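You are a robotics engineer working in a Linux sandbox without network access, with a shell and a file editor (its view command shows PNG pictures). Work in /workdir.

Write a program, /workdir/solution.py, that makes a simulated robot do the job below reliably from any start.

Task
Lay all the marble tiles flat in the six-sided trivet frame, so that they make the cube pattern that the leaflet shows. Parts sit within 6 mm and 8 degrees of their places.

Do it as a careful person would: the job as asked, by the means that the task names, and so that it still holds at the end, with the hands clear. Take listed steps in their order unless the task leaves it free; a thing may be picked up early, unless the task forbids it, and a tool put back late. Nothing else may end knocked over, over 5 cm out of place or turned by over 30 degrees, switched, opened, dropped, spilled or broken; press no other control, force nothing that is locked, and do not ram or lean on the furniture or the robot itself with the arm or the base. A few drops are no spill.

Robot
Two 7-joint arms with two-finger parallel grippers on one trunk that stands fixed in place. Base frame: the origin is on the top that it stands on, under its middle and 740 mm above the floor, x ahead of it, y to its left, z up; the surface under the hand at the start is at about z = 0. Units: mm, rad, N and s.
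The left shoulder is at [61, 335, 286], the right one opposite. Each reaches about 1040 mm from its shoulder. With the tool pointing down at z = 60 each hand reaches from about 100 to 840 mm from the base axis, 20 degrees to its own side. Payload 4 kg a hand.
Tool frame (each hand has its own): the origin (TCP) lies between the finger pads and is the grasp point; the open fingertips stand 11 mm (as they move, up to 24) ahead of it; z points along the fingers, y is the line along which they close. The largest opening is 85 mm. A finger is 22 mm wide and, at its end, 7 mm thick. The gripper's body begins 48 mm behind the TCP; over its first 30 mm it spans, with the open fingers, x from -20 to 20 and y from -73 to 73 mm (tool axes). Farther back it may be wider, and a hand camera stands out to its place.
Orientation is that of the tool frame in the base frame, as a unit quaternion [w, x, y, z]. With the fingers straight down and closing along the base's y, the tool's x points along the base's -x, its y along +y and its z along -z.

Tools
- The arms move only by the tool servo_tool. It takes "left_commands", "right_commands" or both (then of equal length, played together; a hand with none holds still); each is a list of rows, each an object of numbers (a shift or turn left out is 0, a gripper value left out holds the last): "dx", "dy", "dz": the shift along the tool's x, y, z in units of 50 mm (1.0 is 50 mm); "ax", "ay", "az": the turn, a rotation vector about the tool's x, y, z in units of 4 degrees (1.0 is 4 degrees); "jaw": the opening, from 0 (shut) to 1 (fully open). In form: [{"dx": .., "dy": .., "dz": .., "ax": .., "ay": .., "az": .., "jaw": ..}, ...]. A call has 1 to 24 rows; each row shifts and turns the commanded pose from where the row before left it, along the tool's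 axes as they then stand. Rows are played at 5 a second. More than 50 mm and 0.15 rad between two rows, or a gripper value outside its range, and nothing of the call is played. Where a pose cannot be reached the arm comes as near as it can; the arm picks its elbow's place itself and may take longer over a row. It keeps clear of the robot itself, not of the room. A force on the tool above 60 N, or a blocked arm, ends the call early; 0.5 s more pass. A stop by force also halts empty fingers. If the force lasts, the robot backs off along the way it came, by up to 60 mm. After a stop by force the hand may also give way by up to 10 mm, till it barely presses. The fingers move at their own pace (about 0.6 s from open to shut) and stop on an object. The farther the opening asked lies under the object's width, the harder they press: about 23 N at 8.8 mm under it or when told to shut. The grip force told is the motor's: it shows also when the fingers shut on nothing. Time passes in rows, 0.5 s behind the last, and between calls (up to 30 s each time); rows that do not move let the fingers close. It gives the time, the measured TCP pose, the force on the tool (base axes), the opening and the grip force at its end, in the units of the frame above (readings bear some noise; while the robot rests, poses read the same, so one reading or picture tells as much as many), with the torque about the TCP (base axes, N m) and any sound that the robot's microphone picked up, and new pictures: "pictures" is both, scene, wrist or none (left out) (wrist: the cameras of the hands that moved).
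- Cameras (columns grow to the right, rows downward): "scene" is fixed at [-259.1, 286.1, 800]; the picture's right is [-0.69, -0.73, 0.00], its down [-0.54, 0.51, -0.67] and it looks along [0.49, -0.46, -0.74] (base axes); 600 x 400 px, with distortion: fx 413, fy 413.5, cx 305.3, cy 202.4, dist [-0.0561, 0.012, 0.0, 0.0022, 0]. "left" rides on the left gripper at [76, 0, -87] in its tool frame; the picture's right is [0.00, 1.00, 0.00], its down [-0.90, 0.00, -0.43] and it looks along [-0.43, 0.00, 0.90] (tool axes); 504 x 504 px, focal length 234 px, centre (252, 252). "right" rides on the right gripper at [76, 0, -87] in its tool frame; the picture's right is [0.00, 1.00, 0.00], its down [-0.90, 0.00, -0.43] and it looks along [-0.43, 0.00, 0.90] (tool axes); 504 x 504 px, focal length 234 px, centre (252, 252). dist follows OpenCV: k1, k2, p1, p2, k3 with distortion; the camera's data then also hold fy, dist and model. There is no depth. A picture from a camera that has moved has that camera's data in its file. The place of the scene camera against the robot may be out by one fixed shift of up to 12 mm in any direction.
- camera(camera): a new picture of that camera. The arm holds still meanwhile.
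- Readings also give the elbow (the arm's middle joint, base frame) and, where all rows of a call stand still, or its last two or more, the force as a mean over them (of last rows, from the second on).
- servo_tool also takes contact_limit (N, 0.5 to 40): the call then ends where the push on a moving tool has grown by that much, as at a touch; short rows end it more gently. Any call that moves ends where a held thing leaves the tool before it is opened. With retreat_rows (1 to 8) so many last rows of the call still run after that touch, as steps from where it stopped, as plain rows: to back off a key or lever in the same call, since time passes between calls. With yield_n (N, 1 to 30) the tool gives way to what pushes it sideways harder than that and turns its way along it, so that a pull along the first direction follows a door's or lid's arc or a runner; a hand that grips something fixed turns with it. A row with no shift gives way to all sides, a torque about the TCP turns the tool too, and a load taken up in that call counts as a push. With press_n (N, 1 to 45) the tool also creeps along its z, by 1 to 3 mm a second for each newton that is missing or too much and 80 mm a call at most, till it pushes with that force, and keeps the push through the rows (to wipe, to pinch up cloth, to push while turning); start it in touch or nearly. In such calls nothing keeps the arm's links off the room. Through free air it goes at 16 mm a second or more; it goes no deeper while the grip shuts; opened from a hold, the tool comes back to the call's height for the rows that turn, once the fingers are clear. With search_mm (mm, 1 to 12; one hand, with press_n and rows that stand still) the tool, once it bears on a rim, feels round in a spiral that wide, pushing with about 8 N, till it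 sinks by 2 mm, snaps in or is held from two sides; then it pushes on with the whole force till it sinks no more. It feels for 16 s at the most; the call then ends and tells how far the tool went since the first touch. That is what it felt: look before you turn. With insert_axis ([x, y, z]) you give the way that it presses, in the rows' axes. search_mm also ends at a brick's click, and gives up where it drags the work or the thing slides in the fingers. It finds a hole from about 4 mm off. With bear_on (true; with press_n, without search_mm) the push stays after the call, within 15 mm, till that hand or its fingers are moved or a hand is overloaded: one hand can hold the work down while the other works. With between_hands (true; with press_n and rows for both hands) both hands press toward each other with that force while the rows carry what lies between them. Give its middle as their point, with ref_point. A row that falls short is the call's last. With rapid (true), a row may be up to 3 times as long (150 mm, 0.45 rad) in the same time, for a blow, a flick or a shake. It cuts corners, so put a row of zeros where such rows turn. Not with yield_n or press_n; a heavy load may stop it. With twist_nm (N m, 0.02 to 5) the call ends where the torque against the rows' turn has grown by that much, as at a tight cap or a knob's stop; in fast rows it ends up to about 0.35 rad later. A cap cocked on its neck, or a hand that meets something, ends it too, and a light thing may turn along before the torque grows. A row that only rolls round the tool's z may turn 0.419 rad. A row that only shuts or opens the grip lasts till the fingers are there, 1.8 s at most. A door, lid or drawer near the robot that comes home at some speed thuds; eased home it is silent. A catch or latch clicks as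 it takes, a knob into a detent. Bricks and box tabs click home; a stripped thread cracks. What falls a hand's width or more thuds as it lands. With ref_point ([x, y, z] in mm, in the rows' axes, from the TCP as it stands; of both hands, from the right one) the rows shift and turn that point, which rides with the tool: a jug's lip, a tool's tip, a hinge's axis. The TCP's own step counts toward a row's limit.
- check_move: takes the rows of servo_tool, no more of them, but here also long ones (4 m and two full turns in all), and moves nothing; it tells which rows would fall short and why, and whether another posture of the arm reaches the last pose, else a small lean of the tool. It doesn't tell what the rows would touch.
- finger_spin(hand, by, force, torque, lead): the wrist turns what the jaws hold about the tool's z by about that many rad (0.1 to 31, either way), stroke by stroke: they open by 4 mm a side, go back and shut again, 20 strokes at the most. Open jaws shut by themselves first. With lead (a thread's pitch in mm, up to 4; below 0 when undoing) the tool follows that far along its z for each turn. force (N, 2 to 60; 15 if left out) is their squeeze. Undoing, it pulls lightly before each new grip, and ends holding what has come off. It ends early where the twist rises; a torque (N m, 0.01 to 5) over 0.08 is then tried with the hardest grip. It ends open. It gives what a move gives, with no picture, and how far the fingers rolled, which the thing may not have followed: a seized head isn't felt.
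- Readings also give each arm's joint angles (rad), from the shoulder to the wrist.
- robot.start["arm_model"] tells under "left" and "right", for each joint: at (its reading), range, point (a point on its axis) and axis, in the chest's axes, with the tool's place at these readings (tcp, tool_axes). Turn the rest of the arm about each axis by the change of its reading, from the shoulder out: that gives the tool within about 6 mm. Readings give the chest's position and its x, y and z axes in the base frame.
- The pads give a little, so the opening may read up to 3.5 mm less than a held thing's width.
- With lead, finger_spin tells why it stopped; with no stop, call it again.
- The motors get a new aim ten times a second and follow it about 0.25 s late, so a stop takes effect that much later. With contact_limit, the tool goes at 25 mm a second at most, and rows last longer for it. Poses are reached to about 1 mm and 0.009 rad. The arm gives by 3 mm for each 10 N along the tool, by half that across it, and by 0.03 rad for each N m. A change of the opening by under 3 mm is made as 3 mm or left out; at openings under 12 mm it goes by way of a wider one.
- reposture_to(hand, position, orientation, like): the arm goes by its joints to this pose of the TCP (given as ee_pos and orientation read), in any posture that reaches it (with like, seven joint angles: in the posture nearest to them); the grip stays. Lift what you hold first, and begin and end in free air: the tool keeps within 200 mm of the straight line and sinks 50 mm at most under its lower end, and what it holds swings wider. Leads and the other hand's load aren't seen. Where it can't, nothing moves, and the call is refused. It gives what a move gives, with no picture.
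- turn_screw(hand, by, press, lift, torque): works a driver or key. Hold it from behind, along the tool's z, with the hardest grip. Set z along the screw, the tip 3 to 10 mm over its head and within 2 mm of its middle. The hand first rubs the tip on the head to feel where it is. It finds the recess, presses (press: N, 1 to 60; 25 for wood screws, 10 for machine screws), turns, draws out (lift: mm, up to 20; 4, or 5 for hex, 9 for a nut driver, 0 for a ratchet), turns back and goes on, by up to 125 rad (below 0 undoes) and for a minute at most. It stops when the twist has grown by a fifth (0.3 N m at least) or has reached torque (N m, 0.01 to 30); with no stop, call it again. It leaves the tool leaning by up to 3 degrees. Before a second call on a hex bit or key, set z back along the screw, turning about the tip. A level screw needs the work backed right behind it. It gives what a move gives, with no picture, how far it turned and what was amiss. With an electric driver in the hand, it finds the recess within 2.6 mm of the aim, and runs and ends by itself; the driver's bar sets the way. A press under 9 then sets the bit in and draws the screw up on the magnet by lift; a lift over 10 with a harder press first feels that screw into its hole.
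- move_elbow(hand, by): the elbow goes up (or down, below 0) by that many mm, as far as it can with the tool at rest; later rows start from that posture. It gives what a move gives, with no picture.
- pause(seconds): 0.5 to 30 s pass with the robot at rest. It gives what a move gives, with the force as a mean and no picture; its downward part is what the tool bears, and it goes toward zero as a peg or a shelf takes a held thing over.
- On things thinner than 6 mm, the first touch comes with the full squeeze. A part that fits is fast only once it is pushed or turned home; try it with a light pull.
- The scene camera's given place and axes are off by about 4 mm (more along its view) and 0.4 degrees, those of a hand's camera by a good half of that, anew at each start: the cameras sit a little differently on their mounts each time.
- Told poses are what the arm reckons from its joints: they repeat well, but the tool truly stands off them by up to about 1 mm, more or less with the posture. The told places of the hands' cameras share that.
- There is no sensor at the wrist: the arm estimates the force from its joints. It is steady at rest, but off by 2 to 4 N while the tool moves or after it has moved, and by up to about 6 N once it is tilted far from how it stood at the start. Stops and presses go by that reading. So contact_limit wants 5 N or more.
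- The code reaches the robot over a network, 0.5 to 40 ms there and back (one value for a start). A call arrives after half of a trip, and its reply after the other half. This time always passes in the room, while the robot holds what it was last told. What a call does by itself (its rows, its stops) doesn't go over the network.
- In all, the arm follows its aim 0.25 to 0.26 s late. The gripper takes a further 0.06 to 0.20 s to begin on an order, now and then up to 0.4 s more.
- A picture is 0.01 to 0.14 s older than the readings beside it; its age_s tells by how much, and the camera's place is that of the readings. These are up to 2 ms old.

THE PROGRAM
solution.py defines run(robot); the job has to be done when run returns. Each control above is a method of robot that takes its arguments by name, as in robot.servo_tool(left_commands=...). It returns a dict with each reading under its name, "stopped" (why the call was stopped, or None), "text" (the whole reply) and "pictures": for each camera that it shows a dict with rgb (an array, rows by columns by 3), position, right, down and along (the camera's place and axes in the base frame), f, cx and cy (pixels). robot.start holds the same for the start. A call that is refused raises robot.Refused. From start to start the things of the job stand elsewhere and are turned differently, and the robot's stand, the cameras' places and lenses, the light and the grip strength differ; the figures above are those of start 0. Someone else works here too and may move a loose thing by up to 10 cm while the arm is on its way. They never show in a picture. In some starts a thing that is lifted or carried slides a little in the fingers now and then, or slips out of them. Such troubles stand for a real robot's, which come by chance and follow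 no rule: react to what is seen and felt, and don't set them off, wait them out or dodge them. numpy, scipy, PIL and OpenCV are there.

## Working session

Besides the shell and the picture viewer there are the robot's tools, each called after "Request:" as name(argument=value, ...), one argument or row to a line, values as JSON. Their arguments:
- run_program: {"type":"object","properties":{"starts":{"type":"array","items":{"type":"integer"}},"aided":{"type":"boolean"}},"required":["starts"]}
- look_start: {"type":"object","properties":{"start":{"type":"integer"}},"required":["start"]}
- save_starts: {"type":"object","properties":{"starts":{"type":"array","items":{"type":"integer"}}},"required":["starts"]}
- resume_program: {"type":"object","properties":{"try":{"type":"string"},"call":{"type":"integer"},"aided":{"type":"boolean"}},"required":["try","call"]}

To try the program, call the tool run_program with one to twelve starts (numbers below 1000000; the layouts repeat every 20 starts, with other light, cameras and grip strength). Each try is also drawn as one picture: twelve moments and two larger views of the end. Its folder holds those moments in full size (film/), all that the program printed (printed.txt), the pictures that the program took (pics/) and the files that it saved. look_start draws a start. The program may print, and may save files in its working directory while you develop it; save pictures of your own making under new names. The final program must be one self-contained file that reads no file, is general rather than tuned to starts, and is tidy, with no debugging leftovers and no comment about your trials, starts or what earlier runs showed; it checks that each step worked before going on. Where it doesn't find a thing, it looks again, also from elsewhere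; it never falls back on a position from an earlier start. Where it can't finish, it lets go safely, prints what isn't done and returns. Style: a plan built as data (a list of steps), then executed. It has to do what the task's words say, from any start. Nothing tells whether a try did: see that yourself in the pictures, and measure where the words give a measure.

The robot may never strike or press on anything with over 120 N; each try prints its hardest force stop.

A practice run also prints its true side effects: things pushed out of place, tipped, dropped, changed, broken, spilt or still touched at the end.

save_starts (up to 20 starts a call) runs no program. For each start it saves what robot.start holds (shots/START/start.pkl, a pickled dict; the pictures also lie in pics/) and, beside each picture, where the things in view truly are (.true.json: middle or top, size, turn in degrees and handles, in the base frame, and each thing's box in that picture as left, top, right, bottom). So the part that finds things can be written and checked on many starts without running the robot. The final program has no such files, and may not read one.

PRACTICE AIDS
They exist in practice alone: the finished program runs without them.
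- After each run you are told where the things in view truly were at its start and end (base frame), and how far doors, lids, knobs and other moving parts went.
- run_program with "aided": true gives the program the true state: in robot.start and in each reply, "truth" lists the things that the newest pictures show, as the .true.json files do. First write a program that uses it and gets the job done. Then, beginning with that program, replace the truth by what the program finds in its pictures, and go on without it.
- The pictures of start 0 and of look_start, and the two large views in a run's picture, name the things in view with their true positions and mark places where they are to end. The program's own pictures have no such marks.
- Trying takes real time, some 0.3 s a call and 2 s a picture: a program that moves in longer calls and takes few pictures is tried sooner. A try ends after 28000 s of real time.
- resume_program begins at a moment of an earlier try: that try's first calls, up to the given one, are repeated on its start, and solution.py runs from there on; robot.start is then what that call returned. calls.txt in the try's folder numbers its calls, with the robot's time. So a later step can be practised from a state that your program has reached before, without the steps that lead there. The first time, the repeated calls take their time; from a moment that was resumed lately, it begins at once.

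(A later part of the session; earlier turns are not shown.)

Request:
run_program(
  starts=[1000,1101,1202,1303,1404,1505,1606,1707,1808,1909],
)

```text
start 1000: the program ran to its end; ended at 308 s after 209 calls; force stops 0; side effects: none; picture: runs/016_start1000/film.png
truly, at the start (base frame, mm): trivet frame middle [260.0, -60.0, 16.0], turned -94.0 degrees; white marble tile middle [244.0, 216.0, 17.0], turned -85.0 degrees; white marble tile middle [244.0, 106.0, 17.0], turned -86.0 degrees; white marble tile middle [319.0, 106.0, 17.0], turned -90.0 degrees; green marble tile middle [165.0, 246.0, 17.0], turned -84.0 degrees; green marble tile middle [184.0, -416.0, 17.0], turned -131.0 degrees; green marble tile middle [164.0, -333.0, 17.0], turned 10.0 degrees; green marble tile middle [333.0, 237.0, 17.0], turned 43.0 degrees; black marble tile middle [286.0, -403.0, 17.0], turned -16.0 degrees; black marble tile middle [155.0, 124.0, 17.0], turned -14.0 degrees; black marble tile middle [141.0, -218.0, 17.0], turned -56.0 degrees; black marble tile middle [320.0, -250.0, 17.0], turned -86.0 degrees; trivet leaflet middle [527.0, -88.0, 133.0], turned -79.0 degrees; first tile board middle [244.0, 161.0, 4.0], turned -90.0 degrees; second tile board middle [245.0, -305.0, 4.0], turned -90.0 degrees
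truly, at the end (base frame, mm): trivet frame middle [260.0, -60.0, 16.0], turned -94.0 degrees; white marble tile middle [258.0, -100.0, 23.0], turned -94.0 degrees; white marble tile middle [194.0, -56.0, 23.0], turned -94.0 degrees; white marble tile middle [264.0, -22.0, 23.0], turned -94.0 degrees; green marble tile middle [226.0, -77.0, 23.0], turned 25.0 degrees; green marble tile middle [231.0, 0.0, 23.0], turned -153.0 degrees; green marble tile middle [291.0, -121.0, 23.0], turned 26.0 degrees; green marble tile middle [295.0, -44.0, 23.0], turned 26.0 degrees; black marble tile middle [299.0, -5.0, 23.0], turned -34.0 degrees; black marble tile middle [229.0, -38.0, 23.0], turned -34.0 degrees; black marble tile middle [223.0, -116.0, 23.0], turned -35.0 degrees; black marble tile middle [292.0, -82.0, 23.0], turned -34.0 degrees; second tile board middle [245.0, -305.0, 4.0], turned -90.0 degrees; first tile board middle [244.0, 161.0, 4.0], turned -90.0 degrees
lay tile 1 (black): the black tile isn't where it was seen
All tiles lie in the frame in the cube pattern.

start 1101: the program ran to its end; ended at 504 s after 317 calls; force stops 0; side effects: none; picture: runs/016_start1101/film.png
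truly, at the start (base frame, mm): trivet frame middle [295.0, 25.0, 16.0], turned -91.0 degrees; white marble tile middle [295.0, 320.0, 17.0], turned -86.0 degrees; white marble tile middle [295.0, 210.0, 17.0], turned -86.0 degrees; white marble tile middle [356.0, 201.0, 17.0], turned -89.0 degrees; green marble tile middle [220.0, 320.0, 17.0], turned -93.0 degrees; green marble tile middle [268.0, -180.0, 17.0], turned 76.0 degrees; green marble tile middle [185.0, -292.0, 17.0], turned -164.0 degrees; green marble tile middle [393.0, 308.0, 17.0], turned -173.0 degrees; black marble tile middle [290.0, -303.0, 17.0], turned 75.0 degrees; black marble tile middle [351.0, -166.0, 17.0], turned -42.0 degrees; black marble tile middle [385.0, -253.0, 17.0], turned -11.0 degrees; trivet leaflet middle [558.0, 108.0, 133.0], turned -86.0 degrees; first tile board middle [295.0, 265.0, 4.0], turned -90.0 degrees; second tile board middle [295.0, -205.0, 4.0], turned -90.0 degrees
truly, at the end (base frame, mm): trivet frame middle [295.0, 25.0, 16.0], turned -91.0 degrees; white marble tile middle [228.0, 26.0, 23.0], turned -91.0 degrees; white marble tile middle [296.0, 64.0, 23.0], turned -91.0 degrees; white marble tile middle [295.0, -13.0, 23.0], turned -91.0 degrees; green marble tile middle [262.0, 83.0, 23.0], turned -151.0 degrees; green marble tile middle [329.0, 44.0, 23.0], turned 29.0 degrees; green marble tile middle [262.0, 6.0, 23.0], turned -151.0 degrees; green marble tile middle [327.0, -34.0, 23.0], turned -151.0 degrees; black marble tile middle [260.0, -33.0, 23.0], turned 149.0 degrees; black marble tile middle [262.0, 45.0, 23.0], turned -31.0 degrees; black marble tile middle [331.0, 83.0, 23.0], turned -31.0 degrees; black marble tile middle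 [329.0, 5.0, 23.0], turned -31.0 degrees; first tile board middle [295.0, 265.0, 4.0], turned -90.0 degrees; second tile board middle [295.0, -205.0, 4.0], turned -90.0 degrees
lay tile 7 (black): the tile slipped out of the fingers
lay tile 8 (green): the tile slipped out of the fingers
lay tile 11 (white): the tile slipped out of the fingers
lay tile 11 (white): the tile slipped out of the fingers
All tiles lie in the frame in the cube pattern.

start 1202: the program ran to its end; ended at 270 s after 195 calls; force stops 0; side effects: none; picture: runs/016_start1202/film.png
truly, at the start (base frame, mm): trivet frame middle [345.0, 81.0, 16.0], turned -84.0 degrees; white marble tile middle [347.0, 382.0, 17.0], turned -87.0 degrees; white marble tile middle [344.0, 272.0, 17.0], turned -87.0 degrees; white marble tile middle [419.0, 270.0, 17.0], turned -92.0 degrees; green marble tile middle [275.0, 418.0, 17.0], turned -75.0 degrees; green marble tile middle [249.0, -134.0, 17.0], turned 177.0 degrees; green marble tile middle [264.0, -214.0, 17.0], turned -93.0 degrees; green marble tile middle [445.0, 368.0, 17.0], turned 26.0 degrees; black marble tile middle [339.0, -214.0, 17.0], turned -90.0 degrees; black marble tile middle [262.0, 246.0, 17.0], turned -76.0 degrees; black marble tile middle [422.0, -194.0, 17.0], turned -80.0 degrees; black marble tile middle [366.0, -105.0, 17.0], turned 22.0 degrees; second tile board middle [339.0, -159.0, 4.0], turned -90.0 degrees; trivet leaflet middle [617.0, 109.0, 133.0], turned -87.0 degrees; first tile board middle [345.0, 327.0, 4.0], turned -92.0 degrees
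truly, at the end (base frame, mm): trivet frame middle [345.0, 81.0, 16.0], turned -84.0 degrees; white marble tile middle [278.0, 73.0, 23.0], turned -85.0 degrees; white marble tile middle [342.0, 119.0, 23.0], turned -84.0 degrees; white marble tile middle [350.0, 43.0, 23.0], turned -84.0 degrees; green marble tile middle [314.0, 58.0, 23.0], turned -144.0 degrees; green marble tile middle [305.0, 135.0, 23.0], turned -144.0 degrees; green marble tile middle [385.0, 26.0, 23.0], turned -145.0 degrees; green marble tile middle [377.0, 104.0, 23.0], turned 37.0 degrees; black marble tile middle [381.0, 66.0, 23.0], turned -23.0 degrees; black marble tile middle [318.0, 19.0, 23.0], turned -24.0 degrees; black marble tile middle [310.0, 97.0, 23.0], turned -24.0 degrees; black marble tile middle [372.0, 143.0, 23.0], turned -24.0 degrees; first tile board middle [345.0, 327.0, 4.0], turned -92.0 degrees; second tile board middle [339.0, -159.0, 4.0], turned -90.0 degrees
All tiles lie in the frame in the cube pattern.

start 1303: the program ran to its end; ended at 326 s after 215 calls; force stops 0; side effects: none; picture: runs/016_start1303/film.png
truly, at the start (base frame, mm): trivet frame middle [201.0, 24.0, 16.0], turned 83.0 degrees; white marble tile middle [245.0, 320.0, 17.0], turned -85.0 degrees; white marble tile middle [245.0, 210.0, 17.0], turned -86.0 degrees; white marble tile middle [320.0, 210.0, 17.0], turned -90.0 degrees; green marble tile middle [170.0, 320.0, 17.0], turned -93.0 degrees; green marble tile middle [137.0, -144.0, 17.0], turned -102.0 degrees; green marble tile middle [172.0, -308.0, 17.0], turned 14.0 degrees; green marble tile middle [338.0, 359.0, 17.0], turned -20.0 degrees; black marble tile middle [266.0, -282.0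, 17.0], turned 77.0 degrees; black marble tile middle [129.0, 211.0, 17.0], turned -162.0 degrees; black marble tile middle [245.0, -150.0, 17.0], turned -83.0 degrees; black marble tile middle [164.0, -232.0, 17.0], turned 172.0 degrees; trivet leaflet middle [503.0, 26.0, 133.0], turned -88.0 degrees; first tile board middle [245.0, 265.0, 4.0], turned -90.0 degrees; second tile board middle [245.0, -205.0, 4.0], turned -90.0 degrees
truly, at the end (base frame, mm): trivet frame middle [201.0, 24.0, 16.0], turned 83.0 degrees; white marble tile middle [268.0, 14.0, 23.0], turned -98.0 degrees; white marble tile middle [205.0, 62.0, 23.0], turned -97.0 degrees; white marble tile middle [196.0, -14.0, 23.0], turned -97.0 degrees; green marble tile middle [236.0, 38.0, 23.0], turned 22.0 degrees; green marble tile middle [227.0, -38.0, 23.0], turned -157.0 degrees; green marble tile middle [176.0, 86.0, 23.0], turned 23.0 degrees; green marble tile middle [165.0, 9.0, 23.0], turned 23.0 degrees; black marble tile middle [170.0, 47.0, 23.0], turned 143.0 degrees; black marble tile middle [241.0, 77.0, 23.0], turned 144.0 degrees; black marble tile middle [161.0, -30.0, 23.0], turned -37.0 degrees; black marble tile middle [231.0, -1.0, 23.0], turned 143.0 degrees; first tile board middle [245.0, 265.0, 4.0], turned -90.0 degrees; second tile board middle [245.0, -205.0, 4.0], turned -90.0 degrees
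All tiles lie in the frame in the cube pattern.

start 1404: the program ran to its end; ended at 323 s after 220 calls; force stops 0; side effects: none; picture: runs/016_start1404/film.png
truly, at the start (base frame, mm): trivet frame middle [325.0, 37.0, 16.0], turned 2.0 degrees; white marble tile middle [285.0, 307.0, 17.0], turned 92.0 degrees; white marble tile middle [276.0, 208.0, 17.0], turned 97.0 degrees; white marble tile middle [370.0, 210.0, 17.0], turned -90.0 degrees; green marble tile middle [220.0, 320.0, 17.0], turned -93.0 degrees; green marble tile middle [200.0, -110.0, 17.0], turned 17.0 degrees; green marble tile middle [178.0, -256.0, 16.0], turned 135.0 degrees; green marble tile middle [370.0, 320.0, 17.0], turned -91.0 degrees; black marble tile middle [343.0, -271.0, 17.0], turned 37.0 degrees; black marble tile middle [185.0, 243.0, 17.0], turned -171.0 degrees; black marble tile middle [295.0, -150.0, 17.0], turned -83.0 degrees; black marble tile middle [370.0, -150.0, 17.0], turned -86.0 degrees; trivet leaflet middle [564.0, 57.0, 133.0], turned -92.0 degrees; second tile board middle [295.0, -205.0, 4.0], turned -90.0 degrees; first tile board middle [295.0, 265.0, 4.0], turned -90.0 degrees
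truly, at the end (base frame, mm): trivet frame middle [325.0, 37.0, 16.0], turned 2.0 degrees; white marble tile middle [363.0, 39.0, 23.0], turned -177.0 degrees; white marble tile middle [285.0, 37.0, 23.0], turned -178.0 degrees; green marble tile middle [270.0, 1.0, 23.0], turned -58.0 degrees; green marble tile middle [382.0, 73.0, 23.0], turned -56.0 degrees; green marble tile middle [346.0, 5.0, 23.0], turned 122.0 degrees; green marble tile middle [304.0, 70.0, 23.0], turned -58.0 degrees; black marble tile middle [308.0, 3.0, 23.0], turned 62.0 degrees; black marble tile middle [385.0, 6.0, 23.0], turned -118.0 degrees; black marble tile middle [265.0, 69.0, 23.0], turned -117.0 degrees; black marble tile middle [342.0, 72.0, 23.0], turned -118.0 degrees; first tile board middle [295.0, 265.0, 4.0], turned -90.0 degrees; second tile board middle [295.0, -205.0, 4.0], turned -90.0 degrees
lay tile 9 (green): the tile slipped out of the fingers
All tiles lie in the frame in the cube pattern.

start 1505: the program ran to its end; ended at 327 s after 219 calls; force stops 0; side effects: none; picture: runs/016_start1505/film.png
truly, at the start (base frame, mm): trivet frame middle [189.0, 75.0, 16.0], turned 178.0 degrees; white marble tile middle [245.0, 370.0, 17.0], turned -86.0 degrees; white marble tile middle [245.0, 260.0, 17.0], turned -86.0 degrees; white marble tile middle [320.0, 260.0, 17.0], turned -90.0 degrees; green marble tile middle [170.0, 370.0, 17.0], turned -93.0 degrees; green marble tile middle [166.0, -120.0, 17.0], turned -23.0 degrees; green marble tile middle [158.0, -233.0, 17.0], turned -84.0 degrees; green marble tile middle [332.0, 398.0, 17.0], turned 118.0 degrees; black marble tile middle [249.0, -183.0, 17.0], turned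 83.0 degrees; black marble tile middle [170.0, 260.0, 17.0], turned -89.0 degrees; black marble tile middle [343.0, -193.0, 17.0], turned -7.0 degrees; black marble tile middle [320.0, -100.0, 17.0], turned -86.0 degrees; trivet leaflet middle [533.0, 152.0, 133.0], turned -97.0 degrees; first tile board middle [245.0, 315.0, 4.0], turned -90.0 degrees; second tile board middle [245.0, -155.0, 4.0], turned -90.0 degrees
truly, at the end (base frame, mm): trivet frame middle [189.0, 75.0, 16.0], turned 178.0 degrees; white marble tile middle [193.0, 142.0, 23.0], turned -3.0 degrees; white marble tile middle [228.0, 73.0, 23.0], turned -2.0 degrees; white marble tile middle [151.0, 76.0, 23.0], turned -2.0 degrees; green marble tile middle [172.0, 109.0, 23.0], turned 117.0 degrees; green marble tile middle [130.0, 43.0, 23.0], turned -62.0 degrees; green marble tile middle [248.0, 106.0, 23.0], turned -62.0 degrees; green marble tile middle [208.0, 40.0, 23.0], turned 118.0 degrees; black marble tile middle [210.0, 107.0, 23.0], turned 58.0 degrees; black marble tile middle [133.0, 112.0, 23.0], turned -123.0 degrees; black marble tile middle [170.0, 43.0, 23.0], turned 58.0 degrees; black marble tile middle [246.0, 40.0, 23.0], turned -122.0 degrees; first tile board middle [245.0, 315.0, 4.0], turned -90.0 degrees; second tile board middle [245.0, -155.0, 4.0], turned -90.0 degrees
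All tiles lie in the frame in the cube pattern.

start 1606: the program ran to its end; ended at 298 s after 204 calls; force stops 0; side effects: none; picture: runs/016_start1606/film.png
truly, at the start (base frame, mm): trivet frame middle [283.0, -11.0, 16.0], turned -87.0 degrees; white marble tile middle [292.0, 275.0, 17.0], turned -87.0 degrees; white marble tile middle [290.0, 165.0, 17.0], turned -87.0 degrees; white marble tile middle [365.0, 163.0, 17.0], turned -92.0 degrees; green marble tile middle [214.0, 303.0, 17.0], turned -45.0 degrees; green marble tile middle [220.0, -200.0, 17.0], turned -93.0 degrees; green marble tile middle [191.0, -305.0, 17.0], turned 107.0 degrees; green marble tile middle [358.0, 327.0, 17.0], turned 82.0 degrees; black marble tile middle [374.0, -200.0, 17.0], turned 22.0 degrees; black marble tile middle [218.0, 148.0, 17.0], turned -102.0 degrees; black marble tile middle [289.0, -167.0, 17.0], turned 88.0 degrees; black marble tile middle [355.0, -311.0, 17.0], turned -89.0 degrees; trivet leaflet middle [552.0, 9.0, 133.0], turned -89.0 degrees; second tile board middle [295.0, -255.0, 4.0], turned -90.0 degrees; first tile board middle [291.0, 220.0, 4.0], turned -91.0 degrees
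truly, at the end (base frame, mm): trivet frame middle [283.0, -11.0, 16.0], turned -87.0 degrees; white marble tile middle [216.0, -14.0, 23.0], turned -87.0 degrees; white marble tile middle [281.0, 28.0, 23.0], turned -87.0 degrees; white marble tile middle [285.0, -49.0, 23.0], turned -88.0 degrees; green marble tile middle [246.0, 45.0, 23.0], turned 33.0 degrees; green marble tile middle [320.0, -68.0, 23.0], turned -148.0 degrees; green marble tile middle [250.0, -32.0, 23.0], turned 33.0 degrees; green marble tile middle [317.0, 11.0, 23.0], turned 33.0 degrees; black marble tile middle [313.0, 50.0, 23.0], turned -27.0 degrees; black marble tile middle [252.0, -70.0, 23.0], turned -26.0 degrees; black marble tile middle [317.0, -28.0, 23.0], turned 153.0 degrees; black marble tile middle [249.0, 7.0, 23.0], turned -27.0 degrees; second tile board middle [295.0, -255.0, 4.0], turned -90.0 degrees; first tile board middle [291.0, 220.0, 4.0], turned -91.0 degrees
All tiles lie in the frame in the cube pattern.

start 1707: the program ran to its end; ended at 289 s after 198 calls; force stops 0; side effects: none; picture: runs/016_start1707/film.png
truly, at the start (base frame, mm): trivet frame middle [344.0, -58.0, 16.0], turned -90.0 degrees; white marble tile middle [349.0, 275.0, 17.0], turned 101.0 degrees; white marble tile middle [335.0, 106.0, 17.0], turned 89.0 degrees; white marble tile middle [420.0, 110.0, 17.0], turned -90.0 degrees; green marble tile middle [269.0, 258.0, 17.0], turned 102.0 degrees; green marble tile middle [437.0, -357.0, 17.0], turned 158.0 degrees; green marble tile middle [260.0, -372.0, 17.0], turned -95.0 degrees; green marble tile middle [436.0, 242.0, 17.0], turned -37.0 degrees; black marble tile middle [335.0, -374.0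, 17.0], turned -91.0 degrees; black marble tile middle [250.0, 77.0, 17.0], turned -26.0 degrees; black marble tile middle [265.0, -232.0, 17.0], turned 127.0 degrees; black marble tile middle [425.0, -260.0, 17.0], turned -87.0 degrees; trivet leaflet middle [581.0, -74.0, 133.0], turned -91.0 degrees; second tile board middle [336.0, -319.0, 4.0], turned -91.0 degrees; first tile board middle [345.0, 165.0, 4.0], turned -90.0 degrees
truly, at the end (base frame, mm): trivet frame middle [344.0, -58.0, 16.0], turned -90.0 degrees; white marble tile middle [276.0, -58.0, 23.0], turned 89.0 degrees; white marble tile middle [344.0, -19.0, 23.0], turned 90.0 degrees; white marble tile middle [345.0, -97.0, 23.0], turned -90.0 degrees; green marble tile middle [378.0, -116.0, 23.0], turned 30.0 degrees; green marble tile middle [378.0, -38.0, 23.0], turned -150.0 degrees; green marble tile middle [311.0, -77.0, 23.0], turned 30.0 degrees; green marble tile middle [310.0, 0.0, 23.0], turned 31.0 degrees; black marble tile middle [378.0, -76.0, 23.0], turned -30.0 degrees; black marble tile middle [311.0, -117.0, 23.0], turned -30.0 degrees; black marble tile middle [311.0, -38.0, 23.0], turned 150.0 degrees; black marble tile middle [379.0, 1.0, 23.0], turned -30.0 degrees; second tile board middle [336.0, -319.0, 4.0], turned -91.0 degrees; first tile board middle [345.0, 165.0, 4.0], turned -90.0 degrees
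All tiles lie in the frame in the cube pattern.

start 1808: the program ran to its end; ended at 312 s after 216 calls; force stops 0; side effects: none; picture: runs/016_start1808/film.png
truly, at the start (base frame, mm): trivet frame middle [245.0, 42.0, 16.0], turned 96.0 degrees; white marble tile middle [295.0, 320.0, 17.0], turned -85.0 degrees; white marble tile middle [295.0, 210.0, 17.0], turned -86.0 degrees; white marble tile middle [370.0, 210.0, 17.0], turned -90.0 degrees; green marble tile middle [220.0, 320.0, 17.0], turned -93.0 degrees; green marble tile middle [199.0, -146.0, 17.0], turned -86.0 degrees; green marble tile middle [204.0, -239.0, 17.0], turned 16.0 degrees; green marble tile middle [391.0, 314.0, 17.0], turned 49.0 degrees; black marble tile middle [287.0, -246.0, 17.0], turned -83.0 degrees; black marble tile middle [220.0, 210.0, 17.0], turned -89.0 degrees; black marble tile middle [344.0, -116.0, 17.0], turned 69.0 degrees; black marble tile middle [364.0, -240.0, 17.0], turned 38.0 degrees; trivet leaflet middle [602.0, 119.0, 133.0], turned -84.0 degrees; first tile board middle [295.0, 265.0, 4.0], turned -90.0 degrees; second tile board middle [280.0, -192.0, 4.0], turned -83.0 degrees
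truly, at the end (base frame, mm): trivet frame middle [245.0, 42.0, 16.0], turned 96.0 degrees; white marble tile middle [312.0, 49.0, 23.0], turned -85.0 degrees; white marble tile middle [249.0, 4.0, 23.0], turned -84.0 degrees; white marble tile middle [241.0, 81.0, 23.0], turned -84.0 degrees; green marble tile middle [276.0, 65.0, 23.0], turned -144.0 degrees; green marble tile middle [285.0, -11.0, 23.0], turned -145.0 degrees; green marble tile middle [206.0, 97.0, 23.0], turned 36.0 degrees; green marble tile middle [214.0, 20.0, 23.0], turned 36.0 degrees; black marble tile middle [273.0, 104.0, 23.0], turned -24.0 degrees; black marble tile middle [210.0, 57.0, 23.0], turned -24.0 degrees; black marble tile middle [216.0, -18.0, 23.0], turned -24.0 degrees; black marble tile middle [280.0, 26.0, 23.0], turned -24.0 degrees; first tile board middle [295.0, 265.0, 4.0], turned -90.0 degrees; second tile board middle [280.0, -192.0, 4.0], turned -83.0 degrees
lay tile 1 (black): the tile slipped out of the fingers
All tiles lie in the frame in the cube pattern.

start 1909: the program ran to its end; ended at 316 s after 217 calls; force stops 0; side effects: none; picture: runs/016_start1909/film.png
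truly, at the start (base frame, mm): trivet frame middle [330.0, 30.0, 16.0], turned -90.0 degrees; white marble tile middle [343.0, 334.0, 17.0], turned -84.0 degrees; white marble tile middle [330.0, 247.0, 17.0], turned 92.0 degrees; white marble tile middle [420.0, 226.0, 17.0], turned -89.0 degrees; green marble tile middle [272.0, 374.0, 17.0], turned -75.0 degrees; green marble tile middle [244.0, -114.0, 17.0], turned -37.0 degrees; green marble tile middle [288.0, -319.0, 17.0], turned -43.0 degrees; green marble tile middle [446.0, 320.0, 17.0], turned 6.0 degrees; black marble tile middle [394.0, -291.0, 17.0], turned 60.0 degrees; black marble tile middle [269.0, 263.0, 17.0], turned -91.0 degrees; black marble tile middle [322.0, -225.0, 17.0], turned 91.0 degrees; black marble tile middle [418.0, -151.0, 17.0], turned -85.0 degrees; first tile board middle [344.0, 279.0, 4.0], turned -89.0 degrees; trivet leaflet middle [594.0, 38.0, 133.0], turned -96.0 degrees; second tile board middle [344.0, -206.0, 4.0], turned -89.0 degrees
truly, at the end (base frame, mm): trivet frame middle [330.0, 30.0, 16.0], turned -90.0 degrees; white marble tile middle [263.0, 30.0, 23.0], turned -91.0 degrees; white marble tile middle [330.0, 69.0, 23.0], turned 90.0 degrees; white marble tile middle [330.0, -8.0, 23.0], turned -90.0 degrees; green marble tile middle [297.0, 89.0, 23.0], turned -149.0 degrees; green marble tile middle [364.0, -28.0, 23.0], turned -150.0 degrees; green marble tile middle [298.0, 11.0, 23.0], turned 30.0 degrees; green marble tile middle [363.0, 49.0, 23.0], turned 30.0 degrees; black marble tile middle [297.0, -28.0, 23.0], turned 150.0 degrees; black marble tile middle [297.0, 50.0, 23.0], turned -30.0 degrees; black marble tile middle [364.0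, 11.0, 23.0], turned 150.0 degrees; black marble tile middle [364.0, 88.0, 23.0], turned -30.0 degrees; first tile board middle [344.0, 279.0, 4.0], turned -89.0 degrees; second tile board middle [344.0, -206.0, 4.0], turned -89.0 degrees
lay tile 9 (green): the tile slipped out of the fingers
All tiles lie in the frame in the cube pattern.
```

```bash
cd /workdir && md5sum solution.py && ls runs | tail -15 && ls runs/016_start1404 runs/016_start1404/film && ls runs/016_start1404/pics | tail -12 && cat runs/016_start1404/printed.txt | tail -30
```

```text
764a50b5a0e61d26e55023431f3d343c  solution.py
015_start47
015_start48
015_start54
015_start56
015_start57
016_start1000
016_start1101
016_start1202
016_start1303
016_start1404
016_start1505
016_start1606
016_start1707
016_start1808
016_start1909
runs/016_start1404:
calls.txt
film
film.png
pics
printed.txt
solution.py

runs/016_start1404/film:
00_0s.png
01_24s.png
02_43s.png
03_77s.png
04_93s.png
05_113s.png
06_146s.png
07_173s.png
08_204s.png
09_245s.png
10_288s.png
11_323s.png
240_right.json
240_right.png
243_right.json
243_right.png
245_right.json
245_right.png
247_right.json
247_right.png
249_right.json
249_right.png
251_right.json
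251_right.png
lay tile 9 (green): the tile slipped out of the fingers
All tiles lie in the frame in the cube pattern.
```

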